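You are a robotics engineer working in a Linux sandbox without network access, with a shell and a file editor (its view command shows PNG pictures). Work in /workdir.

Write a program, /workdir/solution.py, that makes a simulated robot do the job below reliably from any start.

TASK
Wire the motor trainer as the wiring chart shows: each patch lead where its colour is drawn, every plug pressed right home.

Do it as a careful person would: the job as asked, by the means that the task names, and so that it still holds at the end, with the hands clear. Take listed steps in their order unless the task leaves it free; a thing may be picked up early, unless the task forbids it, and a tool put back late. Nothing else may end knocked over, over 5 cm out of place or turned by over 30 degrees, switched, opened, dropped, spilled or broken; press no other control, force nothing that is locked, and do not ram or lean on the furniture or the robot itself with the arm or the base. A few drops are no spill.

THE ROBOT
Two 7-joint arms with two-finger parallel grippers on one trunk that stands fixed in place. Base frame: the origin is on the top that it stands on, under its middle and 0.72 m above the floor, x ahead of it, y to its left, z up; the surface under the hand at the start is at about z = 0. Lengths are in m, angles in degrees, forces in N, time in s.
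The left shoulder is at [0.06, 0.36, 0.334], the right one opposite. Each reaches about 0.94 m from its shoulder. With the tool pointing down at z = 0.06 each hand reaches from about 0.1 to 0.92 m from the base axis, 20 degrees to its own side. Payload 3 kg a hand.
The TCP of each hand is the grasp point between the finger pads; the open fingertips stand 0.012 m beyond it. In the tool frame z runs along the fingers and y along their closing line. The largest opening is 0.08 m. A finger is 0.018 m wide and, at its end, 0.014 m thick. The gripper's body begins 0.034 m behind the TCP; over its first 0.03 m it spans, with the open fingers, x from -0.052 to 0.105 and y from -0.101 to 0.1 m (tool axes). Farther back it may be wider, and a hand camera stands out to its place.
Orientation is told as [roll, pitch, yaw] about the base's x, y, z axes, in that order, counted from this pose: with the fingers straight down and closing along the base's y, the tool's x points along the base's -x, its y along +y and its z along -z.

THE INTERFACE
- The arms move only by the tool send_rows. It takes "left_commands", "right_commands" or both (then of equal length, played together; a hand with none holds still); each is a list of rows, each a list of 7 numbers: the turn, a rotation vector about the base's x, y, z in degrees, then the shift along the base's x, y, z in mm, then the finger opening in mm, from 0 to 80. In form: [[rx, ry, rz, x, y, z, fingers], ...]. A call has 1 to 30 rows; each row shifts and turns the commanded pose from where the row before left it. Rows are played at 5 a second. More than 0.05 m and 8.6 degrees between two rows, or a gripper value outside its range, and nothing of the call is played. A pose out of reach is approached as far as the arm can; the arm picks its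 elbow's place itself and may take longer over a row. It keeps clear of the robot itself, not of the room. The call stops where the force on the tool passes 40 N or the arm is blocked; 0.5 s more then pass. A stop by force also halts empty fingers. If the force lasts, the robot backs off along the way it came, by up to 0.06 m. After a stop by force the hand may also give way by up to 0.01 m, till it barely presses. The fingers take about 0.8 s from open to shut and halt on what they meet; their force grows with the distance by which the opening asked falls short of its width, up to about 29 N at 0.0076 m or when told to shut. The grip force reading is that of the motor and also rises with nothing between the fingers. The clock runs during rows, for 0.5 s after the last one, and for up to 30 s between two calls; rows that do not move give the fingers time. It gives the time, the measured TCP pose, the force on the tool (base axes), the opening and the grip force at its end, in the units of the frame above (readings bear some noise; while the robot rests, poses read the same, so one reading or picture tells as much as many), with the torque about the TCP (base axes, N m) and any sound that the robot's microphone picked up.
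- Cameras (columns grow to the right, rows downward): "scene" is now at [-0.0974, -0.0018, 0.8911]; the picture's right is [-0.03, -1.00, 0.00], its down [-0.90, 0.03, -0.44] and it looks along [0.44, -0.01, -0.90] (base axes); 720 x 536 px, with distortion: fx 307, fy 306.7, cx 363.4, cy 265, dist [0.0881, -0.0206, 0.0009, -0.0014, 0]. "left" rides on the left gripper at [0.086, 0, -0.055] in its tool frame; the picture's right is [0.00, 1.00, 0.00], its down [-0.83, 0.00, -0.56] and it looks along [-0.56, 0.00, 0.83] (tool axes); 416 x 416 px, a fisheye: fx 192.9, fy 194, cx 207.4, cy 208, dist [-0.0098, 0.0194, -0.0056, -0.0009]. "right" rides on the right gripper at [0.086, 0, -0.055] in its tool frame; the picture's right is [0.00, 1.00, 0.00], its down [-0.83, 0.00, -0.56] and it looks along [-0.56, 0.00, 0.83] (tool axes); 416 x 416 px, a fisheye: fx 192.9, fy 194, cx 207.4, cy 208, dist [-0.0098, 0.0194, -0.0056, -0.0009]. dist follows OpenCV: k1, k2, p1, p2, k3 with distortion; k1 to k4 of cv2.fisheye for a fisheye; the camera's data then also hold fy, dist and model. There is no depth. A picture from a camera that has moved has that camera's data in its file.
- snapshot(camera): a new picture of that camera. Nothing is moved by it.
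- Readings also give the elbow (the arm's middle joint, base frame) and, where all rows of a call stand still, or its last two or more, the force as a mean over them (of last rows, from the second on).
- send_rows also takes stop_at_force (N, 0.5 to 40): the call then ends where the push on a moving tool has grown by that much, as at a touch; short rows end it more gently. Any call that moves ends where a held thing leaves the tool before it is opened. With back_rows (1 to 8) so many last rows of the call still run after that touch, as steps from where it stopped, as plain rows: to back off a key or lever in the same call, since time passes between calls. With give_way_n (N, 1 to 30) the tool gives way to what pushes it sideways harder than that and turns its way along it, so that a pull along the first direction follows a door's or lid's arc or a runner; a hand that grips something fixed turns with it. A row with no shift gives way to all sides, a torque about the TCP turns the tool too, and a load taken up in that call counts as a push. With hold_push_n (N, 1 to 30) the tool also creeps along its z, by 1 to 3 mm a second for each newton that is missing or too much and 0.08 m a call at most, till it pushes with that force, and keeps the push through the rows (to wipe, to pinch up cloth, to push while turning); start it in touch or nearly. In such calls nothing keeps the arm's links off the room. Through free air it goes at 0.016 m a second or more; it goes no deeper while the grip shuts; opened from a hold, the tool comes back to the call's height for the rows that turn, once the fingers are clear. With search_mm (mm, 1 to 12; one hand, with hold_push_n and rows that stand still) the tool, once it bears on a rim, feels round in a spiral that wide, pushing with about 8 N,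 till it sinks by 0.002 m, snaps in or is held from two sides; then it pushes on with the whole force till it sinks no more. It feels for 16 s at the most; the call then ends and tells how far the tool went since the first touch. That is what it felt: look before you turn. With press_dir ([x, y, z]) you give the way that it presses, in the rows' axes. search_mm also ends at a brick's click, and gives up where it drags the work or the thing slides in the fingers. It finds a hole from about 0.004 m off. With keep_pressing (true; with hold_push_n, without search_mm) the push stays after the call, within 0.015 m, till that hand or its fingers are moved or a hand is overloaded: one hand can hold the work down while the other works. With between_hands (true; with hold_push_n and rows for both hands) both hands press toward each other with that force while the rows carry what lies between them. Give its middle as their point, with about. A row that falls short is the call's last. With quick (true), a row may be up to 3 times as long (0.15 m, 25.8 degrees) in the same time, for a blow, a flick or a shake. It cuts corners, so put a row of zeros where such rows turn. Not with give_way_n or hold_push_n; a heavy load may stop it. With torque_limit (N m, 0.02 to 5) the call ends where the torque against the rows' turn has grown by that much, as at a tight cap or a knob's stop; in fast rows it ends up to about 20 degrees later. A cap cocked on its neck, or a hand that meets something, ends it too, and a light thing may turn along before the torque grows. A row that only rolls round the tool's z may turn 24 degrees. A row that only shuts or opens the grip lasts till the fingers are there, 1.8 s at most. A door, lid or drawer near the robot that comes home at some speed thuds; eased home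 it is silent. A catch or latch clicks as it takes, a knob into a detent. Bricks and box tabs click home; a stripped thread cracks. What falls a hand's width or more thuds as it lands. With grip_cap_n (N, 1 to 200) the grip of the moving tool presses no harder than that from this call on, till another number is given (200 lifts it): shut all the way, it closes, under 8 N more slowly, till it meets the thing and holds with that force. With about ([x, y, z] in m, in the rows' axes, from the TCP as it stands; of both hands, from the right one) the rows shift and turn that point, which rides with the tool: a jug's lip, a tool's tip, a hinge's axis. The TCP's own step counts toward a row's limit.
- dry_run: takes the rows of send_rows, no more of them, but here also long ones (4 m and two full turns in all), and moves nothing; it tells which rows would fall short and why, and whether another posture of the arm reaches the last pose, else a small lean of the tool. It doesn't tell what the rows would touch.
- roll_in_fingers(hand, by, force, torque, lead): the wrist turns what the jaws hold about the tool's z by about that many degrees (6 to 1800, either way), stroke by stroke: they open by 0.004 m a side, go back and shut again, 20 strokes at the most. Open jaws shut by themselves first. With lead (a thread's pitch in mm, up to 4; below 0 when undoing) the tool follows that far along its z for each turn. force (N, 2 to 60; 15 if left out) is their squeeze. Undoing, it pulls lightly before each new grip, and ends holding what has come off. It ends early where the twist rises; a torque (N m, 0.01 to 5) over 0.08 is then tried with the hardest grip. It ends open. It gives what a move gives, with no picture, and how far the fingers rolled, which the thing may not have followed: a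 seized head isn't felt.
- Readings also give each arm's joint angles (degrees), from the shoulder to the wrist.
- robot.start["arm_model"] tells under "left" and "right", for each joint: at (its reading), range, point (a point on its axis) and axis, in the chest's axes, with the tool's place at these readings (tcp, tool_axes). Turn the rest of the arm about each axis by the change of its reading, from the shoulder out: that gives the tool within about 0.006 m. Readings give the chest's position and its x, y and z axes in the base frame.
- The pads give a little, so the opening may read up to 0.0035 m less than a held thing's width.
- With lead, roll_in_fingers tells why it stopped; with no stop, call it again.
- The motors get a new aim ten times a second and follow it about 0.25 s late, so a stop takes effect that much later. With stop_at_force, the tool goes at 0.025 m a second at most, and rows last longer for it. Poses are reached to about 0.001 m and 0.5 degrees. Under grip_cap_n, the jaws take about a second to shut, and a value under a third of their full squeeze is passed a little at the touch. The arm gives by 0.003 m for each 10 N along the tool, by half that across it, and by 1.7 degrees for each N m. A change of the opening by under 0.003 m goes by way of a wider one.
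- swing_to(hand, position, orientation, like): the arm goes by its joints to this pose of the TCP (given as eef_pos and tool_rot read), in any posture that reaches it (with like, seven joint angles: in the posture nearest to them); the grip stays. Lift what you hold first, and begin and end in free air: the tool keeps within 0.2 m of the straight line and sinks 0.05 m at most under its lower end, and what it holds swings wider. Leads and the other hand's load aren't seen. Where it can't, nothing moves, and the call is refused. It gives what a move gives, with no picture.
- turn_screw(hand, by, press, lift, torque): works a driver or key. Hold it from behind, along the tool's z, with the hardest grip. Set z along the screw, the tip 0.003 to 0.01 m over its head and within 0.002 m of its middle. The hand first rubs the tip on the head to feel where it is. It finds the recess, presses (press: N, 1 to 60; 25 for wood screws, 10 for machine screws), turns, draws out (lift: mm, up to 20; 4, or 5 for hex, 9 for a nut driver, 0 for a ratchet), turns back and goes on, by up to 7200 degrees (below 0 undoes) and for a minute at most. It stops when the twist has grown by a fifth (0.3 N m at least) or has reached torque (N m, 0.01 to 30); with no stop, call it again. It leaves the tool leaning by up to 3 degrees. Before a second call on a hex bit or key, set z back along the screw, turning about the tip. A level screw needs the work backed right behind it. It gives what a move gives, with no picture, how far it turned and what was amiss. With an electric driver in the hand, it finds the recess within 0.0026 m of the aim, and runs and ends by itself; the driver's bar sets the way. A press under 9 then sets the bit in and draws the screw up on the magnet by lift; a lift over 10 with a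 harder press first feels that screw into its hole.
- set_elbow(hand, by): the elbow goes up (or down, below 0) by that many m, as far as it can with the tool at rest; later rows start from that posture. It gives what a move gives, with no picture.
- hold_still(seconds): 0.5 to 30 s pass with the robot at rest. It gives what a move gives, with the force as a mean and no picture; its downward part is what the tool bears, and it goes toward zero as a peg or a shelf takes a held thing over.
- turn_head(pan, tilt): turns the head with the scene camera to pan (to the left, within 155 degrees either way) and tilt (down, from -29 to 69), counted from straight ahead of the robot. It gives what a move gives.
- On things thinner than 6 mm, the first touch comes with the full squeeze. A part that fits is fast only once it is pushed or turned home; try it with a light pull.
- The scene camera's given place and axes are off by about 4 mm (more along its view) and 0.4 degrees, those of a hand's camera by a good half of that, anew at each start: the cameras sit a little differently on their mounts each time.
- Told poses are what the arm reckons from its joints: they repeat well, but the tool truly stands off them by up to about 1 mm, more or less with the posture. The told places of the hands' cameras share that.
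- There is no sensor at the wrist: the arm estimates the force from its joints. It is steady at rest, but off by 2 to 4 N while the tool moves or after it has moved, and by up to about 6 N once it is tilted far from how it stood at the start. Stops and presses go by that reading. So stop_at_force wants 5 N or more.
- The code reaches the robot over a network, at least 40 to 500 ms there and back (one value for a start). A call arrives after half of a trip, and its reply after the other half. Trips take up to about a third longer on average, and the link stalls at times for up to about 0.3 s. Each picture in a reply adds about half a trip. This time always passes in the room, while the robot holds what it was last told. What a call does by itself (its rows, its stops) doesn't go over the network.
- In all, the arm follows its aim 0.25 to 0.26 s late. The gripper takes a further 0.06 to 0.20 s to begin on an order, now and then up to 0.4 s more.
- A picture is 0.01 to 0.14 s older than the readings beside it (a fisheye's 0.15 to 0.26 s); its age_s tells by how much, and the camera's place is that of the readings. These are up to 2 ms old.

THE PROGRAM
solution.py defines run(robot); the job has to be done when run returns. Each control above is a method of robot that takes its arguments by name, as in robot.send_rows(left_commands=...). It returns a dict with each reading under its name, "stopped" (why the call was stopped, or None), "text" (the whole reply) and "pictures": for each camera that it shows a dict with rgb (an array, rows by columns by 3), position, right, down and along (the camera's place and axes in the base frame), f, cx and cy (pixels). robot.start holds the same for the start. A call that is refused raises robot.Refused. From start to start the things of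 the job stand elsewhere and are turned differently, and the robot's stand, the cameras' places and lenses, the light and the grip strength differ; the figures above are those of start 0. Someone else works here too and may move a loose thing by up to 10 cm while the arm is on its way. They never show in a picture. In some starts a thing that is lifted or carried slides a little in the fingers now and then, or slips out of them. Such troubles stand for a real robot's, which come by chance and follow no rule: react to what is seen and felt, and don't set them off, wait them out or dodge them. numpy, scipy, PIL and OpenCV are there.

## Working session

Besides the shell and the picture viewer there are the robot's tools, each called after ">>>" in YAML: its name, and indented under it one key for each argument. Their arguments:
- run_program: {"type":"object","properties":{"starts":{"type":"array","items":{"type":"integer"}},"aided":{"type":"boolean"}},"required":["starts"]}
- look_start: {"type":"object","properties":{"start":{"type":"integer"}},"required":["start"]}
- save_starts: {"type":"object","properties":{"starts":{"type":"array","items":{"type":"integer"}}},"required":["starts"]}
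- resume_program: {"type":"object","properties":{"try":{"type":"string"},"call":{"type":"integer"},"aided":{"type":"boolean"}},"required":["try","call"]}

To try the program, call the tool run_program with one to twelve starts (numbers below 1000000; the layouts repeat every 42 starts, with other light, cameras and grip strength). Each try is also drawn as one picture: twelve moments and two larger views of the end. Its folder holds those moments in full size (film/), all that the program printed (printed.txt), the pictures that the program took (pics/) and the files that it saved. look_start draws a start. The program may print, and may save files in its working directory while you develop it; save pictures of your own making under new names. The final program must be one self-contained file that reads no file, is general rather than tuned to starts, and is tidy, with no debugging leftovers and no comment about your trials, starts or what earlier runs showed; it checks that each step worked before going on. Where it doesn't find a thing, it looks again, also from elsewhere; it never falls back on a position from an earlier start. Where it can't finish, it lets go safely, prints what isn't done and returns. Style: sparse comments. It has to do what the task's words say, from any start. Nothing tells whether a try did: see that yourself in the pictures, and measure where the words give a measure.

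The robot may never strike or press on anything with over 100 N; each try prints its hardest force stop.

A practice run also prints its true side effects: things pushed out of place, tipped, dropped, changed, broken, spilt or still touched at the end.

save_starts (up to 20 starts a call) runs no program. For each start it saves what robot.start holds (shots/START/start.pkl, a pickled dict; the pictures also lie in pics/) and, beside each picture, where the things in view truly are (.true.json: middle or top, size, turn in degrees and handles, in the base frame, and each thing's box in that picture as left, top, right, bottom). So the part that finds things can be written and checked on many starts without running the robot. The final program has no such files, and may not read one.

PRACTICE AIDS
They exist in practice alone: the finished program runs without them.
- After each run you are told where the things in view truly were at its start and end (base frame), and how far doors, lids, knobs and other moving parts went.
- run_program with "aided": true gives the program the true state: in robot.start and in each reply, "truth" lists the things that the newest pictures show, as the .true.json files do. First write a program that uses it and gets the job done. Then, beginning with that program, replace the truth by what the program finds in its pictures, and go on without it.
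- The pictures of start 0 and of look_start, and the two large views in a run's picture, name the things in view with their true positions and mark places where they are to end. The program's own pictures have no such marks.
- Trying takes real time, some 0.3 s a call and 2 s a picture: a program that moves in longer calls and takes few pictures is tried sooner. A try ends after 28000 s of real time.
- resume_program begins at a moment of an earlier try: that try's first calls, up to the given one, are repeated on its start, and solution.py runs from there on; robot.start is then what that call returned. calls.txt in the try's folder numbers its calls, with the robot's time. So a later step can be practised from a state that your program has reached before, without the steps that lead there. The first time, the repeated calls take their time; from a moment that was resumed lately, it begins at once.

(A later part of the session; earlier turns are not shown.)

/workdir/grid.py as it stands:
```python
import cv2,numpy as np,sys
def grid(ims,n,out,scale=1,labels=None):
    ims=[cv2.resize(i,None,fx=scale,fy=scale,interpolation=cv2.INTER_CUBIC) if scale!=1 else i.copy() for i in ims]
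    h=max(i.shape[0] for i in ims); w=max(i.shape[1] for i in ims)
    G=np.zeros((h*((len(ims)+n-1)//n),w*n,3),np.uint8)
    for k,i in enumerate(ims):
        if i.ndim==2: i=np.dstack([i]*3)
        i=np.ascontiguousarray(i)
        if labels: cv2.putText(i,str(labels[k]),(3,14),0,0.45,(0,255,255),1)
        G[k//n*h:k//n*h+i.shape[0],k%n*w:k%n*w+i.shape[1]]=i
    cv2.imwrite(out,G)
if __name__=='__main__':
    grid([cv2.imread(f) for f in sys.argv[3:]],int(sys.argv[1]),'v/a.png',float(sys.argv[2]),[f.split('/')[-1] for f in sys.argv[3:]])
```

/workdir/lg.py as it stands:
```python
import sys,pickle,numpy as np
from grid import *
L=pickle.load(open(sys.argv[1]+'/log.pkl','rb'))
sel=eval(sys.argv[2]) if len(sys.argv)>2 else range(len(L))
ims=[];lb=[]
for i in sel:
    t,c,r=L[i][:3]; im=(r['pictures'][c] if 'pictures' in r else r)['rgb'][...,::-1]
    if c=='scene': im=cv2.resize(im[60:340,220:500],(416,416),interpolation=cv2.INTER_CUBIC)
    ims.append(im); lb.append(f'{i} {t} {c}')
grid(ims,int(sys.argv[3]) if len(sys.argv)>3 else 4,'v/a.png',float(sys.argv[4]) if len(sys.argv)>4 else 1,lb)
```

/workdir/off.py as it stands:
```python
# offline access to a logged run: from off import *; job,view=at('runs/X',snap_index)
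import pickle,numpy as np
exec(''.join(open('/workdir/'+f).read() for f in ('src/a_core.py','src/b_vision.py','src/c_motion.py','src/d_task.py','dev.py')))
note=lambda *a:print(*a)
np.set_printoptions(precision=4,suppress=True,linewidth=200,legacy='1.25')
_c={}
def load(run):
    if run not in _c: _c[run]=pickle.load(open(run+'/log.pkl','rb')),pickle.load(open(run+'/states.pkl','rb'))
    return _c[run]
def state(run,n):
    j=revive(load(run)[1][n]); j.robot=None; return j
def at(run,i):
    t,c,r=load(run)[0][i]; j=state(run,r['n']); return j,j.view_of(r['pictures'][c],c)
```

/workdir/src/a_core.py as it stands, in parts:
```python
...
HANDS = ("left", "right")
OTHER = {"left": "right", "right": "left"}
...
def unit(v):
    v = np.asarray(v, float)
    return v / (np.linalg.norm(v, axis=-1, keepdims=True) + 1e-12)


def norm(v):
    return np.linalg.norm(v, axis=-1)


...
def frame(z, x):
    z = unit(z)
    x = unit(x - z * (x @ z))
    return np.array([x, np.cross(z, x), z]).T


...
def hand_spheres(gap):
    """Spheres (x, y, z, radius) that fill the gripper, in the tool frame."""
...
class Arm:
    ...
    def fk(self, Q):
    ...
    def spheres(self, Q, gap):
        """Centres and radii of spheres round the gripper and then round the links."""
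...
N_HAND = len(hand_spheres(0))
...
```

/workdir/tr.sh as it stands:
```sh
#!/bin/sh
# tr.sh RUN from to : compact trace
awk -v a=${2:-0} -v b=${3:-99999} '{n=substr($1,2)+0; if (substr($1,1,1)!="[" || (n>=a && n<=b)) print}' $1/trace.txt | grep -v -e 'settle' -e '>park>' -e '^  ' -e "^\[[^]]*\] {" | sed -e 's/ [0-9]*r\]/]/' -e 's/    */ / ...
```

```bash
cd /workdir && cat > t9.py <<'EOF'
from t8 import *
B=[d for d in S if d['short']>0.003]
def frames(arm,q):
    tcp, tool, pts, ax = (a[0] for a in arm.fk(q[None]))
    sh,el,wr=pts[1],pts[3],pts[5]
    return dict(sh=(sh,frame(ax[0]*-1,ax[1])), up=(sh,frame(-ax[2],ax[1])), el=(el,frame(-ax[2],ax[3])), el2=(el,frame(-ax[4],ax[3])), fore=(wr,frame(-ax[4],ax[5])), wr=(wr,frame(-ax[6],ax[5])), tool=(tcp,tool))
# frames: z along link, x along the joint axis
names=[];L=[]
def add(f,c,r): L.append((f,np.array(c,float),r))
add('tool',(0,0,-0.18),.05); add('tool',(0,0,-0.23),.052); add('wr',(0,0,0),.055)
add('fore',(.07,0,0),.055);add('fore',(.08,0,-.08),.04);add('fore',(.05,0,-.16),.05);add('fore',(0,0,-.24),.06);add('fore',(0,0,-.31),.06)
add('el',(.05,0,0),.06);add('el',(-.05,0,0),.06);add('up',(0,0,.19),.065);add('sh',(.06,0,0),.065);add('sh',(-.06,0,0),.065)
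hand=hand_spheres(0.02)
def build(arm,q):
    F=frames(arm,q); 
    return np.r_[F['tool'][0]+hand[:,:3]@F['tool'][1].T,[F[f][0]+F[f][1]@c for f,c,r in L]], np.r_[hand[:,3],[r for _,_,r in L]],F
if __name__=='__main__':
  out=[]
  for d in B:
    m=d['mover'];o=OTHER[m]
    P,r,F=build(d['arms'][m],d['q'][m]);P2,r2,F2=build(d['arms'][o],d['q'][o])
    G=norm(P[:,None]-P2)-r[:,None]-r2; G[:N_HAND,:N_HAND]=9
    i,j=np.unravel_index(G.argmin(),G.shape)
    if G.min()>0.033:
        def loc(k,F,other): 
            f=L[k-N_HAND][0] if k>=N_HAND else 'tool'
            return f+str((L[k-N_HAND][1] if k>=N_HAND else hand[k,:3]).round(2))+'->'+str((unit(other)@F[f][1]).round(1))
        out.append('%.3f %s | %s'%(G.min(),loc(i,F,P2[j]-P[i]),loc(j,F2,P[i]-P2[j])))
  print('\n'.join(sorted(out)))
EOF
python3 t9.py
```

```text
0.033 tool[-0.04  0.01 -0.05]->[-0.7  0.5  0.6] | sh[-0.06  0.    0.  ]->[-0.7 -0.4  0.6]
0.034 tool[ 0.   -0.07 -0.08]->[-0.2 -1.  -0.2] | sh[0.06 0.   0.  ]->[ 1.   0.3 -0.1]
0.034 tool[ 0.01 -0.09 -0.05]->[ 0.2 -0.9  0.4] | sh[0.06 0.   0.  ]->[ 0.7  0.6 -0.4]
0.035 tool[0.   0.02 0.01]->[0.5 0.4 0.8] | sh[-0.06  0.    0.  ]->[-0.6 -0.6  0.5]
0.039 tool[-0.01  0.09 -0.05]->[-0.4  0.5  0.8] | sh[-0.06  0.    0.  ]->[-0.7 -0.3  0.6]
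0.039 tool[-0.01 -0.09 -0.05]->[-0.4 -0.4  0.8] | sh[0.06 0.   0.  ]->[ 0.8  0.  -0.6]
0.042 tool[ 0.09  0.   -0.06]->[ 0.8 -0.2  0.6] | up[0.   0.   0.19]->[ 0.6  0.6 -0.4]
0.048 tool[ 0.    0.   -0.23]->[-1.  -0.2  0.1] | fore[0.07 0.   0.  ]->[0.2 0.5 0.8]
0.053 fore[0.07 0.   0.  ]->[0.4 0.8 0.4] | fore[0.07 0.   0.  ]->[0.7 0.6 0.3]
0.053 tool[ 0.    0.   -0.23]->[ 0.7 -0.8 -0. ] | el[0.05 0.   0.  ]->[0.3 0.9 0.3]
0.056 fore[ 0.    0.   -0.24]->[-0.4  0.9 -0.1] | tool[ 0.    0.   -0.23]->[ 0.3 -0.  -0.9]
0.060 tool[ 0.09  0.   -0.06]->[ 0.8  0.2 -0.5] | sh[0.06 0.   0.  ]->[-0.1  0.9  0.4]
```

```bash
cd /workdir && cat > t10.py <<'EOF'
from t9 import *
d=B[0]
for h in HANDS:
    print(h,d['arms'][h].axes.round(2).tolist())
    P,r,F=build(d['arms'][h],d['q'][h]); P2,r2=d['arms'][h].spheres(d['q'][h][None],0.02)
    print((P-P2[0])[N_HAND:].round(3).tolist())
g=[]
for d in B:
    m=d['mover'];o=OTHER[m]
    P,r,F=build(d['arms'][m],d['q'][m]);P2,r2,F2=build(d['arms'][o],d['q'][o])
    G=norm(P[:,None]-P2)-r[:,None]-r2; G[:N_HAND,:N_HAND]=9; g.append(G.min())
print(len(g),np.percentile(g,[0,5,25,50,75,95,100]))
EOF
python3 t10.py
```

```text
left [[0.0, 0.0, -1.0], [0.02, 1.0, 0.0], [0.07, -0.0, -1.0], [0.05, 1.0, 0.0], [-0.75, 0.04, 0.66], [0.05, 1.0, 0.0], [-0.0, -0.0, 1.0]]
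[[0.0, 0.0, 0.0], [0.0, 0.0, 0.0], [0.0, 0.0, 0.0], [0.0, -0.0, -0.0], [0.0, -0.0, -0.0], [0.0, -0.0, -0.0], [-0.0, 0.0, 0.0], [-0.0, 0.0, 0.0], [-0.0, 0.0, -0.0], [0.0, -0.0, 0.0], [0.0, -0.0, 0.0], [0.0, 0.0, 0.0], [-0.0, -0.0, 0.0]]
right [[0.0, 0.0, 1.0], [-0.18, 0.98, 0.0], [0.15, 0.03, 0.99], [-0.28, 0.96, 0.02], [0.81, 0.25, -0.54], [-0.29, 0.96, -0.0], [-0.0, -0.0, -1.0]]
[[0.0, 0.0, 0.0], [0.0, 0.0, 0.0], [0.0, 0.0, 0.0], [0.0, -0.0, -0.0], [0.103, -0.119, -0.027], [0.207, -0.239, -0.053], [0.31, -0.358, -0.08], [0.4, -0.462, -0.103], [0.0, -0.0, -0.0], [-0.0, 0.0, 0.0], [0.088, -0.033, -0.368], [0.0, 0.0, 0.0], [-0.0, -0.0, 0.0]]
181 [-0.0911 -0.0687 -0.0121  0.0138  0.0227  0.0345  0.0601]
```

```bash
cd /workdir && cat > t9.py <<'EOF'
from t8 import *
B=[d for d in S if d['short']>0.003]
def frames(arm,q,sg):
    tcp, tool, pts, ax = (a[0] for a in arm.fk(q[None]))
    sh,el,wr=pts[1],pts[3],pts[5]
    up=unit(pts[2]-sh); fore=ax[4]*np.sign((wr-el)@ax[4]); z=tool[:,2]
    def fr(z,x):
        F=frame(z,x); F[:,0]*=sg; return F
    return dict(sh=(sh,fr(Z,ax[1])), up=(sh,fr(up,ax[1])), el=(el,fr(up,ax[3])), el2=(el,fr(fore,ax[3])), fore=(wr,fr(fore,ax[5])), wr=(wr,fr(z,ax[5])), tool=(tcp,tool))
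L=[]
def add(f,c,r): L.append((f,np.array(c,float),r))
add('tool',(0,0,-0.18),.05); add('tool',(0,0,-0.23),.052); add('wr',(0,0,0),.055)
add('fore',(.07,0,0),.055);add('fore',(.08,0,-.08),.04);add('fore',(.05,0,-.16),.05);add('fore',(0,0,-.24),.06);add('fore',(0,0,-.31),.06)
add('el',(.05,0,0),.06);add('el',(-.05,0,0),.06);add('up',(0,0,.19),.065);add('sh',(.06,0,0),.065);add('sh',(-.06,0,0),.065)
hand=hand_spheres(0.02)
def build(arm,q,sg):
    F=frames(arm,q,sg); 
    return np.r_[F['tool'][0]+hand[:,:3]@F['tool'][1].T,[F[f][0]+F[f][1]@c for f,c,r in L]], np.r_[hand[:,3],[r for _,_,r in L]],F
def gaps(SG,show=None):
  out=[];g=[]
  for d in B:
    m=d['mover'];o=OTHER[m]
    P,r,F=build(d['arms'][m],d['q'][m],SG[m]);P2,r2,F2=build(d['arms'][o],d['q'][o],SG[o])
    G=norm(P[:,None]-P2)-r[:,None]-r2; G[:N_HAND,:N_HAND]=9
    i,j=np.unravel_index(G.argmin(),G.shape); g.append(G.min())
    if show and G.min()>show:
        def loc(k,F,other): 
            f=L[k-N_HAND][0] if k>=N_HAND else 'tool'
            return f+str((L[k-N_HAND][1] if k>=N_HAND else hand[k,:3]).round(2))+'->'+str((unit(other)@F[f][1]).round(1))
        out.append('%.3f %s %s | %s'%(G.min(),m[0],loc(i,F,P2[j]-P[i]),loc(j,F2,P[i]-P2[j])))
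  print(SG,np.percentile(g,[0,5,25,50,75,95,100])); print('\n'.join(sorted(out)))
if __name__=='__main__':
  for a,b in product((1,-1),(1,-1)): gaps(dict(left=a,right=b))
EOF
python3 t9.py
```

```text
{'left': 1, 'right': 1} [0.0034 0.007  0.0138 0.0218 0.0346 0.0713 0.0818]

{'left': 1, 'right': -1} [0.0034 0.008  0.0163 0.0256 0.048  0.0751 0.0874]

{'left': -1, 'right': 1} [-0.0117 -0.0014  0.0077  0.0144  0.0219  0.0323  0.0388]

{'left': -1, 'right': -1} [-0.0117 -0.0014  0.0088  0.0163  0.0256  0.0643  0.0874]
```

```bash
cd /workdir && cat > t10.py <<'EOF'
from t9 import *
import t9
SG=dict(left=-1,right=1)
gaps(SG,0.026)
FR=[(frames(d['arms']['left'],d['q']['left'],-1),frames(d['arms']['right'],d['q']['right'],1)) for d in B]
L2=[('tool',(0,0,-.18),.05),('tool',(0,0,-.23),.052),('wr',(0,0,0),.055),('fore',(.07,0,0),.055),('fore',(.08,0,-.08),.04),('fore',(.05,0,-.16),.05),('fore',(0,0,-.24),.06),('fore',(0,0,-.31),.06),
('el',(.05,0,0),.06),('el',(-.05,0,0),.06),('up',(0,0,.19),.065),('up',(0,0,.1),.06),('sh',(.06,0,0),.065),('sh',(-.06,0,0),.065),('sh',(0,0,-.07),.065)]
O=np.array([[[F[f][0] for f,_,_ in L2] for F in pair] for pair in FR]); M=np.array([[[F[f][1] for f,_,_ in L2] for F in pair] for pair in FR])
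H=np.array([[F['tool'][0]+hand[:,:3]@F['tool'][1].T for F in pair] for pair in FR])
x0=np.array([[*c,r] for _,c,r in L2],float)
def g(x):
    x=x.reshape(-1,4); P=np.concatenate([H,O+np.einsum('nskij,kj->nski',M,x[:,:3])],2); r=np.r_[hand[:,3],x[:,3]]
    A=norm(P[:,0,N_HAND:,None]-P[:,1,None])-r[N_HAND:,None]-r; C=norm(P[:,1,N_HAND:,None]-P[:,0,None])-r[N_HAND:,None]-r
    return np.minimum(A.min((1,2)),C.min((1,2)))
def res(x):
    e=g(x)-0.008
    return np.r_[np.where(e>0,2*e,e)/0.005,(x-x0.ravel())/0.01]
f=least_squares(res,x0.ravel(),x_scale=0.01,max_nfev=40)
print(np.percentile(g(x0),[0,5,25,50,75,95,100]),np.percentile(g(f.x),[0,5,25,50,75,95,100]))
for l,x in zip(L2,f.x.reshape(-1,4)): print(l,x.round(3))
EOF
python3 t10.py
```

```text
{'left': -1, 'right': 1} [-0.0117 -0.0014  0.0077  0.0144  0.0219  0.0323  0.0388]
0.026 l tool[ 0.    0.07 -0.08]->[ 0.6  0.8 -0.1] | sh[0.06 0.   0.  ]->[ 0.8 -0.5 -0.2]
0.026 r tool[ 0.01  0.09 -0.05]->[0.1 0.8 0.5] | sh[0.06 0.   0.  ]->[ 0.8 -0.5  0.3]
0.027 l tool[ 0.09  0.   -0.06]->[ 0.3 -0.1  1. ] | sh[0.06 0.   0.  ]->[ 0.3 -0.2  0.9]
0.027 l tool[-0.04 -0.01 -0.05]->[-0.6 -0.5  0.7] | sh[0.06 0.   0.  ]->[ 0.8 -0.5  0.3]
0.027 r tool[ 0.09  0.   -0.06]->[0.7 0.2 0.7] | sh[0.06 0.   0.  ]->[ 0.7 -0.2  0.7]
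0.028 l tool[ 0.    0.   -0.23]->[-0.4 -0.9 -0.1] | el[0.05 0.   0.  ]->[ 0.6 -0.7 -0.4]
0.028 l tool[ 0.09  0.   -0.06]->[ 0.3 -0.9  0.2] | sh[0.06 0.   0.  ]->[0.9 0.1 0.3]
0.028 r tool[ 0.09  0.   -0.06]->[0.7 0.7 0. ] | sh[0.06 0.   0.  ]->[ 0.9 -0.4 -0. ]
0.028 r tool[-0.01  0.09 -0.05]->[-0.5  0.8  0.4] | sh[0.06 0.   0.  ]->[ 0.8 -0.4  0.4]
0.029 l fore[0.07 0.   0.  ]->[ 0.9 -0.5  0.2] | sh[0.06 0.   0.  ]->[ 0.4 -0.7  0.6]
0.029 l tool[-0.01 -0.09 -0.05]->[-0.7 -0.7  0.3] | sh[0.06 0.   0.  ]->[ 1.  -0.2  0.1]
0.030 l tool[ 0.01  0.09 -0.05]->[0.6 0.4 0.6] | sh[0.06 0.   0.  ]->[ 0.7 -0.6  0.4]
0.030 r fore[0.07 0.   0.  ]->[0.7 0.5 0.5] | sh[0.06 0.   0.  ]->[ 0.9 -0.4  0.1]
0.031 l fore[0.07 0.   0.  ]->[ 0.7 -0.4  0.6] | sh[0.06 0.   0.  ]->[ 0.8 -0.6  0.2]
0.031 l tool[-0.   -0.02  0.01]->[-0.3  0.   1. ] | sh[0.06 0.   0.  ]->[ 0.5 -0.1  0.9]
0.031 l tool[-0.   -0.02  0.01]->[-0.4 -0.6  0.7] | sh[0.06 0.   0.  ]->[ 0.8 -0.5  0.4]
0.032 l fore[0.07 0.   0.  ]->[ 0.8 -0.4  0.3] | sh[0.06 0.   0.  ]->[ 0.7 -0.7  0.2]
0.032 l tool[ 0.09  0.   -0.06]->[ 0.6 -0.8  0.1] | sh[0.06 0.   0.  ]->[ 1.  -0.1  0.2]
0.033 r tool[ 0.    0.07 -0.08]->[-0.3  1.   0.1] | sh[0.06 0.   0.  ]->[ 0.9 -0.1  0.4]
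0.033 r tool[-0.01  0.09 -0.05]->[-0.7  0.2  0.7] | sh[0.06 0.   0.  ]->[ 0.8 -0.2  0.5]
0.033 r tool[-0.04  0.01 -0.05]->[-0.7  0.5  0.6] | sh[0.06 0.   0.  ]->[ 0.7 -0.4  0.6]
0.034 l tool[ 0.   -0.07 -0.08]->[-0.2 -1.  -0.2] | sh[0.06 0.   0.  ]->[ 1.  -0.3  0.1]
0.034 l tool[ 0.01 -0.09 -0.05]->[ 0.2 -0.9  0.4] | sh[0.06 0.   0.  ]->[ 0.7 -0.6  0.4]
0.035 r tool[0.   0.02 0.01]->[0.5 0.4 0.8] | sh[0.06 0.   0.  ]->[ 0.6 -0.6  0.5]
0.038 r fore[0.07 0.   0.  ]->[ 0.7 -0.   0.7] | sh[0.06 0.   0.  ]->[ 0.9 -0.3  0.3]
0.039 l tool[-0.01 -0.09 -0.05]->[-0.4 -0.4  0.8] | sh[0.06 0.   0.  ]->[ 0.8 -0.   0.6]
0.039 r tool[-0.01  0.09 -0.05]->[-0.4  0.5  0.8] | sh[0.06 0.   0.  ]->[ 0.7 -0.3  0.6]
[-0.0117 -0.0014  0.0077  0.0144  0.0218  0.0323  0.0388] [-0.0105 -0.0023  0.003   0.0057  0.0085  0.0127  0.0181]
('tool', (0, 0, -0.18), 0.05) [-0.001 -0.001 -0.178  0.047]
('tool', (0, 0, -0.23), 0.052) [ 0.    -0.    -0.245  0.041]
('wr', (0, 0, 0), 0.055) [ 0.    -0.     0.     0.055]
('fore', (0.07, 0, 0), 0.055) [ 0.075 -0.005  0.004  0.052]
('fore', (0.08, 0, -0.08), 0.04) [ 0.079 -0.    -0.081  0.039]
('fore', (0.05, 0, -0.16), 0.05) [ 0.052 -0.009 -0.162  0.047]
('fore', (0, 0, -0.24), 0.06) [-0.   -0.   -0.24  0.06]
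('fore', (0, 0, -0.31), 0.06) [-0.    0.   -0.31  0.06]
('el', (0.05, 0, 0), 0.06) [ 0.054  0.017 -0.011  0.063]
('el', (-0.05, 0, 0), 0.06) [-0.05 -0.    0.    0.06]
('up', (0, 0, 0.19), 0.065) [ 0.    -0.     0.19   0.065]
('up', (0, 0, 0.1), 0.06) [0.009 0.001 0.105 0.065]
('sh', (0.06, 0, 0), 0.065) [0.08  0.    0.012 0.067]
('sh', (-0.06, 0, 0), 0.065) [-0.06  -0.001  0.     0.066]
('sh', (0, 0, -0.07), 0.065) [ 0.     0.    -0.07   0.065]
```

```bash
cd /workdir; grep -n '=====' runs/016_start10/trace.txt | cut -c1-60 | head -12; ./tr.sh runs/016_start10 266 305 190
```

```text
39:[36 48s 46r] ===== blue
80:[71 107s 136r] ===== blue
120:[105 162s 210r] ===== red
162:[141 225s 288r] ===== red
200:[173 272s 357r] ===== black
240:[206 324s 450r] ===== black
277:[237 368s 513r] ===== green
316:[270 425s 578r] ===== green
353:[301 470s 618r] ===== yellow
377:[319 501s 639r] ===== orange
392:[329 519s 648r] ===== yellow
432:[360 569s 689r] ===== orange
[266 419s] snap 45 left insert
[267 422s] insert>press>line l [0.3825, -0.0661, 0.0566] [0, -15, -60] F [0.1, 3.7, 1.9] gap 0.0112 heard: snap the force on the tool changed by as much as was asked; the c
[267 422s] short [ 0.0007 -0.0013  0.0006] True
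[268 423s] insert>let_go>grip l [0.3818, -0.065, 0.0564] [0, -15, -60] F [-0.3, 2.6, 1.7] gap 0.0202 
[269 425s] insert>let_go>line l [0.3818, -0.0649, 0.1666] [0, -15, -60] F [-3.0, 0.7, -0.5] gap 0.0202 
[270 425s] snap 46 left insert>let_go
[270 425s] ===== green
[272 430s] locate>survey>swing r [0.5432, -0.1801, 0.1751] [-1, 5, 16] F [-0.4, -2.8, 4.3] gap 0.0216 
[274 431s] snap 47 right locate>survey
[274 431s] green [(([ 0.4277, -0.2539,  0.0073]), ([-0.2926, -0.9549, -0.0503]), 0.68)]
[275 434s] pick>swing r [0.4233, -0.2689, 0.073] [0, -3, 73] F [-0.5, -0.5, 2.0] gap 0.0216 
[277 435s] snap 48 right pick
[278 436s] pick>line r [0.4231, -0.2661, 0.0354] [0, -1, 73] F [0.1, 0.0, 3.3] gap 0.0216 
[279 438s] pick>line r [0.4234, -0.2654, 0.0141] [0, -1, 73] F [-0.2, -0.6, 3.7] gap 0.0216 
[280 439s] pick>grip r [0.4234, -0.2654, 0.014] [0, -1, 73] F [0.1, -1.1, 2.3] gap 0.0025 
[281 440s] pick>line r [0.4233, -0.2663, 0.0541] [0, -1, 73] F [-0.3, -0.2, 0.7] gap 0.0025 
[282 441s] pick>rise>line r [0.4232, -0.2659, 0.1105] [0, -1, 73] F [1.5, -1.9, -0.9] gap 0.0025 
[283 444s] hand_over>swing r [0.4473, -0.0658, 0.1754] [19, -32, 60] F [0.4, -0.9, 1.6] gap 0.0025 
[284 446s] hand_over>grip l [0.5003, 0.4393, 0.4197] [0, 0, 0] F [0.1, 2.0, 0.2] gap 0.0259 
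[285 448s] hand_over>swing l [0.471, 0.0096, 0.2225] [-54, 7, -7] F [-3.0, -0.8, 3.9] gap 0.0259 
[287 449s] snap 49 left hand_over
[287 449s] in hand [ 0.0002  0.0001 -0.0197] 0.8273099139561901
[287 449s] roll -90
[288 450s] hand_over>line l [0.4661, -0.0117, 0.2044] [-55, 7, -7] F [-1.6, 0.2, 2.1] gap 0.0259 
[289 452s] hand_over>line l [0.4609, -0.0374, 0.1863] [-55, 7, -7] F [-0.7, 0.1, 3.1] gap 0.0259 
[290 453s] hand_over>grip l [0.4608, -0.0373, 0.1863] [-55, 7, -7] F [-0.9, 0.1, 3.1] gap 0.0115 
[291 455s] hand_over>grip r [0.4474, -0.0659, 0.175] [19, -32, 60] F [-0.6, -0.6, 1.4] gap 0.0216 
[292 456s] hand_over>line r [0.4489, -0.1021, 0.2227] [19, -32, 60] F [-0.5, 0.6, 3.1] gap 0.0216 
[294 462s] insert>swing l [0.3843, 0.0, 0.1394] [-1, -7, -11] F [-0.3, 3.1, -1.0] gap 0.0115 
[295 464s] insert>swing l [0.3544, -0.0023, 0.136] [0, -15, -15] F [1.7, 1.3, 0.6] gap 0.0115 
[296 465s] insert>line l [0.3559, -0.0029, 0.0846] [0, -15, -15] F [-0.6, 2.1, 1.2] gap 0.0115 
[297 465s] snap 50 left insert
[298 467s] insert>press>line l [0.355, -0.0021, 0.0563] [0, -15, -15] F [-0.9, 0.7, 2.6] gap 0.0115 heard: snap the force on the tool changed by as much as was asked; the c
[298 467s] short [-0.0008  0.0007  0.0003] True
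[299 469s] insert>let_go>grip l [0.3558, -0.0022, 0.0564] [0, -15, -15] F [-1.3, 0.9, 1.5] gap 0.0205 
[300 470s] insert>let_go>line l [0.3557, -0.0022, 0.166] [0, -15, -15] F [-0.3, 2.1, -0.9] gap 0.0205 
[301 470s] snap 51 left insert>let_go
[301 470s] ===== yellow
[302 474s] locate>survey>swing l [0.3897, 0.1376, 0.1811] [8, 0, -4] F [-1.2, -0.1, 0.1] gap 0.0205 
[303 476s] locate>survey>swing l [0.3844, 0.3139, 0.1625] [11, 14, 6] F [0.4, -0.2, -0.5] gap 0.0205 
[305 476s] snap 52 left locate>survey
[305 476s] yellow [(([0.2933, 0.3208, 0.0055]), ([-0.9542, -0.2991, -0.0005]), 0.8), (([0.2845, 0.3494, 0.0057]), ([-0.953 , -0.3029, -0.0004]), 0.8)]
```

View /workdir/start0/pics/000_scene.png

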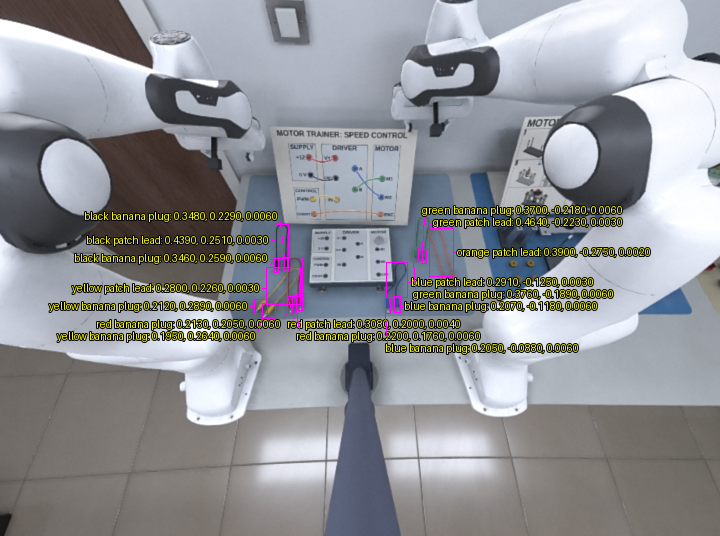

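```bash
cd /workdir && ./tr.sh runs/016_start10 60 105 190; python3 lg.py runs/016_start10 "[14,15,16,17,19,20,21,22]" 4 0.9
```

```text
[60 83s] hand_over>line l [0.4083, 0.021, 0.5024] [-18, -32, -46] F [-2.7, 1.2, 0.2] gap 0.022 
[62 90s] insert>trail>swing r [0.5131, -0.068, 0.5324] [32, 23, 8] F [-0.4, 0.4, 0.9] gap 0.0112 
[63 93s] insert>trail>swing r [0.4847, -0.3197, 0.4398] [0, -15, 0] F [0.2, 0.0, 1.2] gap 0.0112 
[64 99s] insert>trail>through r [0.3535, -0.0935, 0.1262] [0, -15, 0] F [1.7, -2.3, 0.9] gap 0.0112 
[65 100s] insert>trail>through r [0.337, -0.0648, 0.1371] [0, -15, 0] F [0.8, -1.3, -0.1] gap 0.0112 
[66 102s] insert>line r [0.336, -0.0648, 0.0859] [0, -15, 0] F [1.1, 0.2, 1.8] gap 0.0112 
[67 102s] snap 14 right insert
[68 104s] insert>press>line r [0.3369, -0.0642, 0.0557] [0, -15, 0] F [0.4, -0.8, 4.1] gap 0.0112 heard: snap the force on the tool changed by as much as was asked; the 
[68 104s] short [ 0.0005 -0.0007 -0.0003] True
[69 106s] insert>let_go>grip r [0.336, -0.0643, 0.0556] [0, -15, 0] F [1.4, -1.0, 1.4] gap 0.0202 
[70 107s] insert>let_go>line r [0.3359, -0.0637, 0.1656] [0, -15, 0] F [0.6, -0.8, 0.2] gap 0.0202 
[71 107s] snap 15 right insert>let_go
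[71 107s] ===== blue
[72 110s] locate>survey>swing r [0.4336, -0.1319, 0.1992] [-9, 3, -8] F [0.3, 0.0, 0.3] gap 0.0202 
[73 113s] locate>survey>swing r [0.5311, -0.267, 0.1818] [-3, 2, -17] F [-1.9, 1.0, 0.2] gap 0.0202 
[75 114s] snap 16 right locate>survey
[75 114s] blue [(([ 0.4894, -0.1928,  0.0061]), ([ 0.99  , -0.1382, -0.0277]), 0.77)]
[76 116s] pick>grip r [0.531, -0.2668, 0.1816] [-3, 2, -17] F [-1.4, 0.3, 1.1] gap 0.022 
[77 119s] pick>swing r [0.4844, -0.2423, 0.1669] [-1, 7, 65] F [1.7, -0.6, 2.5] gap 0.022 
[78 122s] pick>swing r [0.5032, -0.195, 0.0736] [0, -2, 172] F [-0.7, -1.7, 1.4] gap 0.022 
[80 122s] snap 17 right pick
[81 124s] pick>line r [0.5033, -0.1953, 0.0389] [0, -11, 172] F [-1.1, -0.7, 1.7] gap 0.022 
[82 125s] pick>line r [0.5032, -0.1948, 0.0165] [0, -11, 172] F [0.3, -1.2, 3.2] gap 0.022 
[83 126s] pick>grip r [0.5032, -0.1948, 0.0166] [0, -11, 172] F [-0.3, -1.3, 3.2] gap 0.0025 
[84 128s] pick>line r [0.5032, -0.1953, 0.0569] [0, -11, 172] F [-0.2, -1.2, 0.2] gap 0.0025 
[85 128s] pick>rise>line r [0.5042, -0.1943, 0.1103] [0, -11, 172] F [-0.7, -0.9, 0.7] gap 0.0025 
[86 131s] hand_over>swing r [0.3999, -0.1586, 0.2033] [31, -41, 123] F [-0.9, -0.1, 0.8] gap 0.0025 
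[87 132s] hand_over>grip l [0.5007, 0.44, 0.4201] [0, 0, 0] F [-1.2, 0.8, -0.2] gap 0.0259 
[88 135s] hand_over>swing l [0.4335, 0.0663, 0.3681] [-5, 52, -166] F [-0.9, 3.4, 0.4] gap 0.0259 
[89 137s] hand_over>swing l [0.3345, -0.1083, 0.2512] [-51, 13, 68] F [-0.9, 1.5, 2.1] gap 0.0259 
[91 138s] snap 18 left hand_over
[91 138s] in hand [ 0.0042 -0.001  -0.0286] 0.7896235229501292
[91 138s] roll -90
[92 140s] hand_over>line l [0.3555, -0.1241, 0.2314] [-52, 14, 68] F [-2.3, 0.6, 0.2] gap 0.0259 
[93 141s] hand_over>line l [0.3768, -0.1375, 0.213] [-52, 14, 68] F [-2.8, 2.3, 1.7] gap 0.0259 
[94 143s] hand_over>grip l [0.3769, -0.1375, 0.2117] [-52, 14, 68] F [-2.3, 1.7, 1.6] gap 0.0112 
[95 144s] hand_over>grip r [0.4001, -0.1586, 0.2031] [31, -41, 123] F [-1.9, 0.1, 1.4] gap 0.0216 
[96 145s] hand_over>line r [0.4438, -0.1697, 0.2414] [31, -41, 123] F [-1.7, 0.0, 0.9] gap 0.0216 
[98 152s] insert>swing l [0.4033, -0.0018, 0.136] [0, -15, 150] F [0.1, 1.6, 1.2] gap 0.0112 
[99 154s] insert>line l [0.4033, -0.0035, 0.085] [0, -15, 150] F [-1.3, 2.7, 1.6] gap 0.0112 
[100 154s] snap 19 left insert
[101 155s] insert>press>line l [0.4039, -0.0027, 0.0694] [0, -15, 150] F [-0.6, 2.7, 1.4] gap 0.0112 the force on the tool changed by as much as was asked; the c
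[101 155s] short [0.0002 0.0002 0.0134] False
[102 159s] insert l [0.4032, -0.0018, 0.0551] [0, -16, 150] F [-0.2, 2.4, 2.4] gap 0.0112 heard: snap it sank and bears again, or is held from two sides; the comm
[103 160s] insert>let_go>grip l [0.4032, -0.0018, 0.0551] [0, -16, 150] F [0.2, 1.9, 1.0] gap 0.0202 
[104 162s] insert>let_go>line l [0.4025, -0.002, 0.1646] [0, -16, 150] F [0.7, 0.5, -2.0] gap 0.0202 
[105 162s] snap 20 left insert>let_go
[105 162s] ===== red
```

View /workdir/v/a.png

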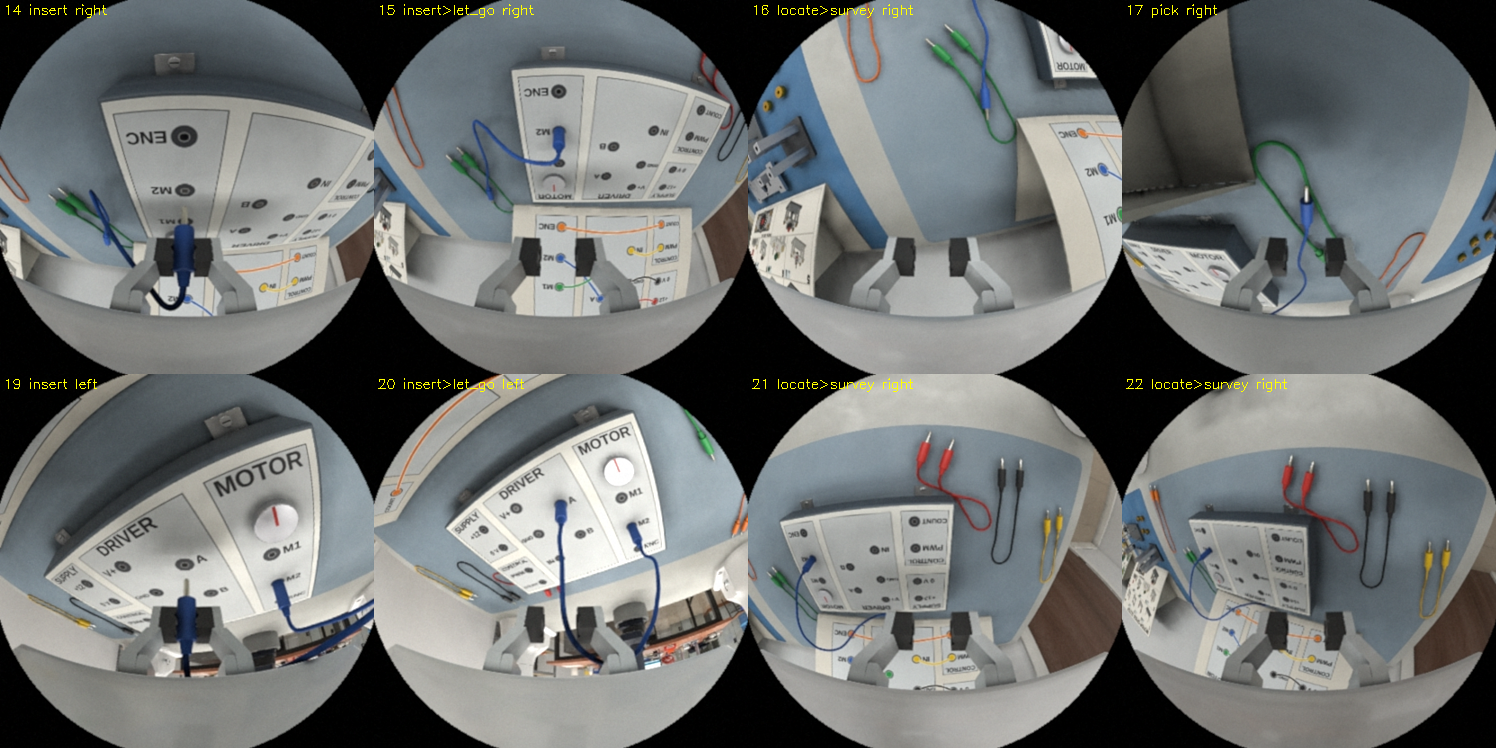

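```bash
cd /workdir && grep -e snap -e TROUBLE -e ===== runs/016_start23/trace.txt | grep -v heard | sed -n '28,130p' | cut -c1-80 | paste - - | column -t -s $'\t' | cut -c1-170; ./tr.sh runs/016_start23 364 369 200
```

```text
[364 732s] insert>line l [0.4037, -0.001, 0.0852] [0, -15, -75] F [-1.0, 1.4, 0.0] gap 0.0118 
[365 732s] snap 54 left insert
[366 735s] insert>press>line l [0.4042, -0.0029, 0.0621] [0, -15, -75] F [0.6, -2.5, -0.8] gap 0.0112 the force on the tool changed by as much as was asked; the c
[366 735s] short [ 0.0007 -0.0016  0.0061] False
[367 737s] insert>press>line l [0.4041, -0.003, 0.0616] [0, -15, -75] F [1.3, -1.6, 0.8] gap 0.0112 the force on the tool changed by as much as was asked; the c
[367 737s] short [ 0.0006 -0.0017  0.0056] False
[368 738s] insert>line l [0.4034, -0.0005, 0.131] [0, -15, -75] F [-0.5, 1.1, 1.0] gap 0.0109 
[368 738s] TROUBLE the blue plug did not go into socket A
[369 743s] recover>put_down>swing l [0.4294, -0.2066, 0.12] [0, 30, 134] F [-1.2, 2.1, 0.5] gap 0.011 bash: column: command not found
```

```bash
cd /workdir && grep -B1 'fingers met' runs/016_start23/trace.txt | grep -v TROUBLE | cut -c1-150; grep ' snap .* pick' runs/016_start23/trace.txt | cut -c1-40 | tr '\n' ' '; python3 - <<'EOF'
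import pickle
L=pickle.load(open('/workdir/runs/016_start23/log.pkl','rb'))
print([(i,l[2]['n']) for i,l in enumerate(L) if l[0]=='pick'])
EOF
python3 lg.py runs/016_start23 "[54,28,66,72,82,84,85,86]" 4 0.9
```

```text
[180 362s 465r]     pick>line r [0.3452, -0.2248, 0.02] [0, 28, 15] F [0.2, 2.0, 0.6] gap 0.0149 stopped in row 1 (right hand): the force on the tool 
--
[428 858s 879r]     pick>line l [0.4382, -0.187, 0.0262] [0, -6, -118] F [-0.6, 0.4, 1.0] gap 0.0224 stopped in row 1 (left hand): the force on the to
--
[474 948s 961r]     pick>line r [0.3851, 0.2618, 0.0228] [0, 8, 116] F [0.1, 2.6, -0.6] gap 0.0218 stopped in row 1 (right hand): the force on the too
--
[552 1111s 1109r]     pick>line r [0.4004, -0.018, 0.051] [0, -4, 102] F [0.4, 1.8, 1.8] gap 0.0358 stopped in row 1 (right hand): the force on the to
--
[564 1135s 1124r]     pick>line r [0.4013, -0.0191, 0.0513] [0, -2, 102] F [-0.8, 1.7, 2.4] gap 0.0222 stopped in row 1 (right hand): the force on the
[44 78s 65r] snap 12 left pick [85 176s 213r] snap 17 right pick [119 249s 318r] snap 22 left pick [147 304s 376r] snap 25 left pick [178 358s 462r] snap 30 right pick [190 378s 479r] snap 32 right pick [211 422s 523r] snap 35 left pick [221 439s 532r] snap 37 left pick [249 492s 579r] snap 40 left pick [278 551s 619r] snap 43 right pick [312 623s 680r] snap 47 left pick [346 692s 742r] snap 52 right pick [390 781s 818r] snap 58 left pick [426 854s 876r] snap 64 left pick [437 872s 887r] snap 66 left pick [472 944s 955r] snap 70 right pick [483 964s 972r] snap 72 left pick [518 1044s 1050r] snap 77 right pick [550 1107s 1105r] snap 82 right pick [562 1130s 1120r] snap 84 right pick [(12, 44), (17, 85), (22, 119), (25, 147), (30, 178), (32, 190), (35, 211), (37, 221), (40, 249), (43, 278), (47, 312), (52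, 346), (58, 390), (64, 426), (66, 437), (70, 472), (72, 483), (77, 518), (82, 550), (84, 562)]
```

View /workdir/v/a.png

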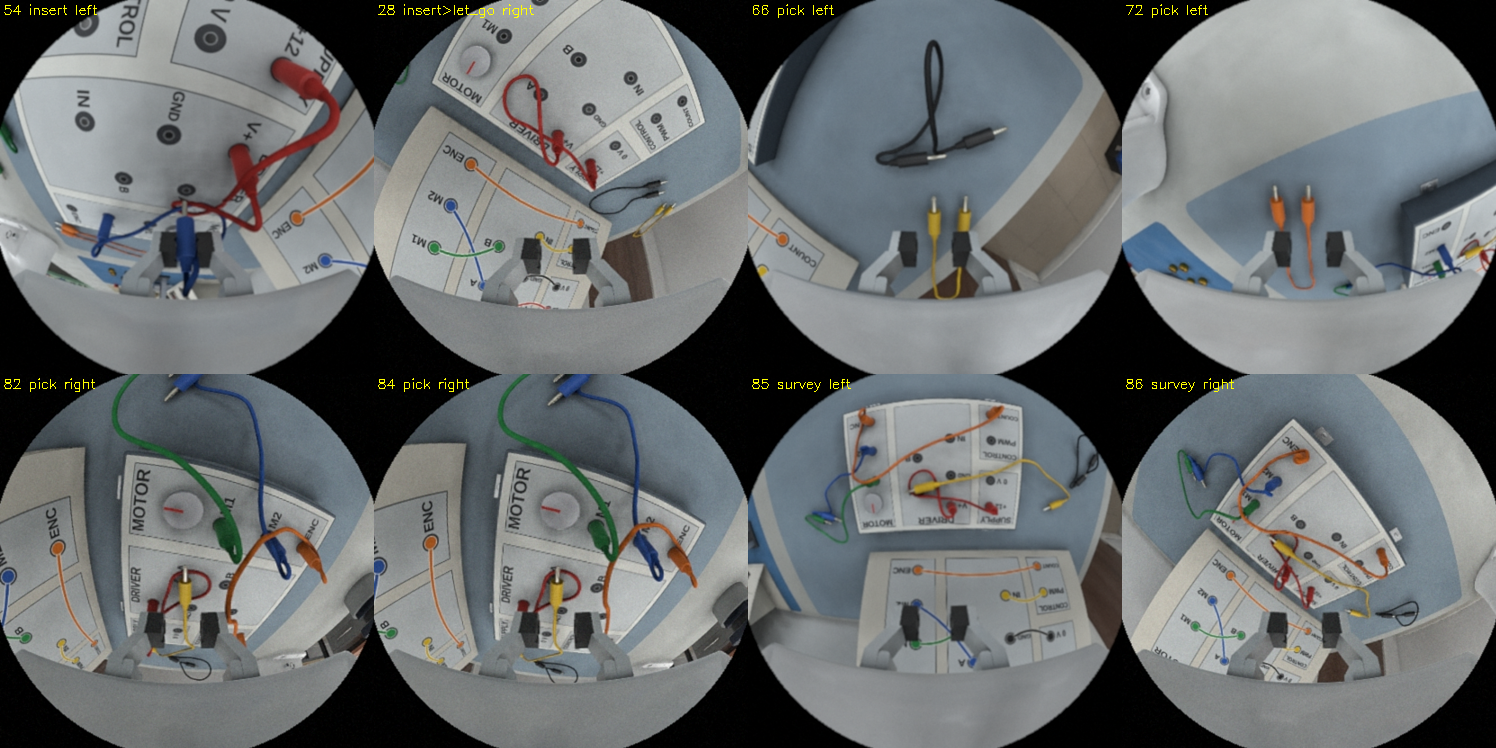

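```bash
cd /workdir && python3 lg.py runs/016_start23 "[29,30,63,64,69,70]" 3 1.2; ./tr.sh runs/016_start23 174 181 200;  ./tr.sh runs/016_start23 421 429 200;  ./tr.sh runs/016_start23 466 475 200
```

```text
[174 352s] snap 29 right locate>survey
[174 352s] green [(([ 0.3544, -0.2227,  0.0059]), ([-0.9654, -0.2606,  0.0125]), 0.61), (([ 0.3531, -0.2105,  0.0057]), ([-0.9643, -0.2649,  0.0042]), 0.58)]
[175 355s] pick>grip r [0.4195, -0.2239, 0.1662] [1, 13, 0] F [-0.3, 1.4, -1.4] gap 0.0149 
[176 357s] pick>swing r [0.3447, -0.2243, 0.077] [0, 21, 15] F [0.9, 1.9, -1.3] gap 0.0149 
[178 358s] snap 30 right pick
[179 360s] pick>line r [0.3449, -0.2253, 0.0397] [0, 28, 15] F [-0.6, 0.5, -0.8] gap 0.0149 
[180 362s] pick>line r [0.3452, -0.2248, 0.02] [0, 28, 15] F [0.2, 2.0, 0.6] gap 0.0149 the force on the tool changed by as much as was asked; the 
[180 362s] TROUBLE the fingers met something beside the green plug
[181 363s] recover>withdraw>line r [0.3671, -0.2185, 0.0635] [0, 28, 15] F [0.6, 1.2, -0.6] gap 0.0149 
[421 843s] snap 63 right locate>survey
[421 843s] green [(([ 0.431 , -0.1989,  0.0091]), ([0.4485, 0.8848, 0.1265]), 0.5)]
[423 850s] pick>swing l [0.5153, 0.3421, 0.4018] [3, 2, -16] F [-0.2, 0.2, 0.3] gap 0.0224 
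[424 852s] pick>swing l [0.432, -0.1966, 0.0778] [0, 8, -117] F [-0.6, 1.1, -0.2] gap 0.0224 
[426 854s] snap 64 left pick
[427 856s] pick>line l [0.4374, -0.1883, 0.0399] [0, -6, -118] F [-1.1, 0.3, -0.5] gap 0.0224 
[428 858s] pick>line l [0.4382, -0.187, 0.0262] [0, -6, -118] F [-0.6, 0.4, 1.0] gap 0.0224 the force on the tool changed by as much as was asked; the c
[428 858s] TROUBLE the fingers met something beside the green plug
[429 859s] recover>withdraw>line l [0.4405, -0.1812, 0.0754] [0, -6, -118] F [-1.4, 1.6, -0.2] gap 0.0224 
[466 931s] snap 69 left locate>survey
[466 931s] black [(([0.3038, 0.337 , 0.0059]), ([-0.8666,  0.4989,  0.0092]), 0.72), (([0.3807, 0.2706, 0.0058]), ([ 0.4466, -0.8947,  0.0097]), 0.6)]
[468 937s] pick>grip r [0.4997, -0.4394, 0.4199] [0, 0, 0] F [0.6, 1.4, 0.0] gap 0.0218 
[469 940s] pick>swing r [0.4357, 0.1258, 0.2015] [-2, 3, 90] F [0.6, 1.6, -1.1] gap 0.0218 
[470 943s] pick>swing r [0.3853, 0.2607, 0.0739] [0, 0, 116] F [0.5, 1.0, -0.8] gap 0.0218 
[472 944s] snap 70 right pick
[473 946s] pick>line r [0.3831, 0.263, 0.0393] [0, 8, 116] F [0.7, 0.9, 0.8] gap 0.0218 
[474 948s] pick>line r [0.3851, 0.2618, 0.0228] [0, 8, 116] F [0.1, 2.6, -0.6] gap 0.0218 the force on the tool changed by as much as was asked; the 
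[474 948s] TROUBLE the fingers met something beside the black plug
[475 950s] recover>withdraw>line r [0.3812, 0.2674, 0.0724] [0, 8, 116] F [0.7, 2.1, -1.4] gap 0.0218 
```

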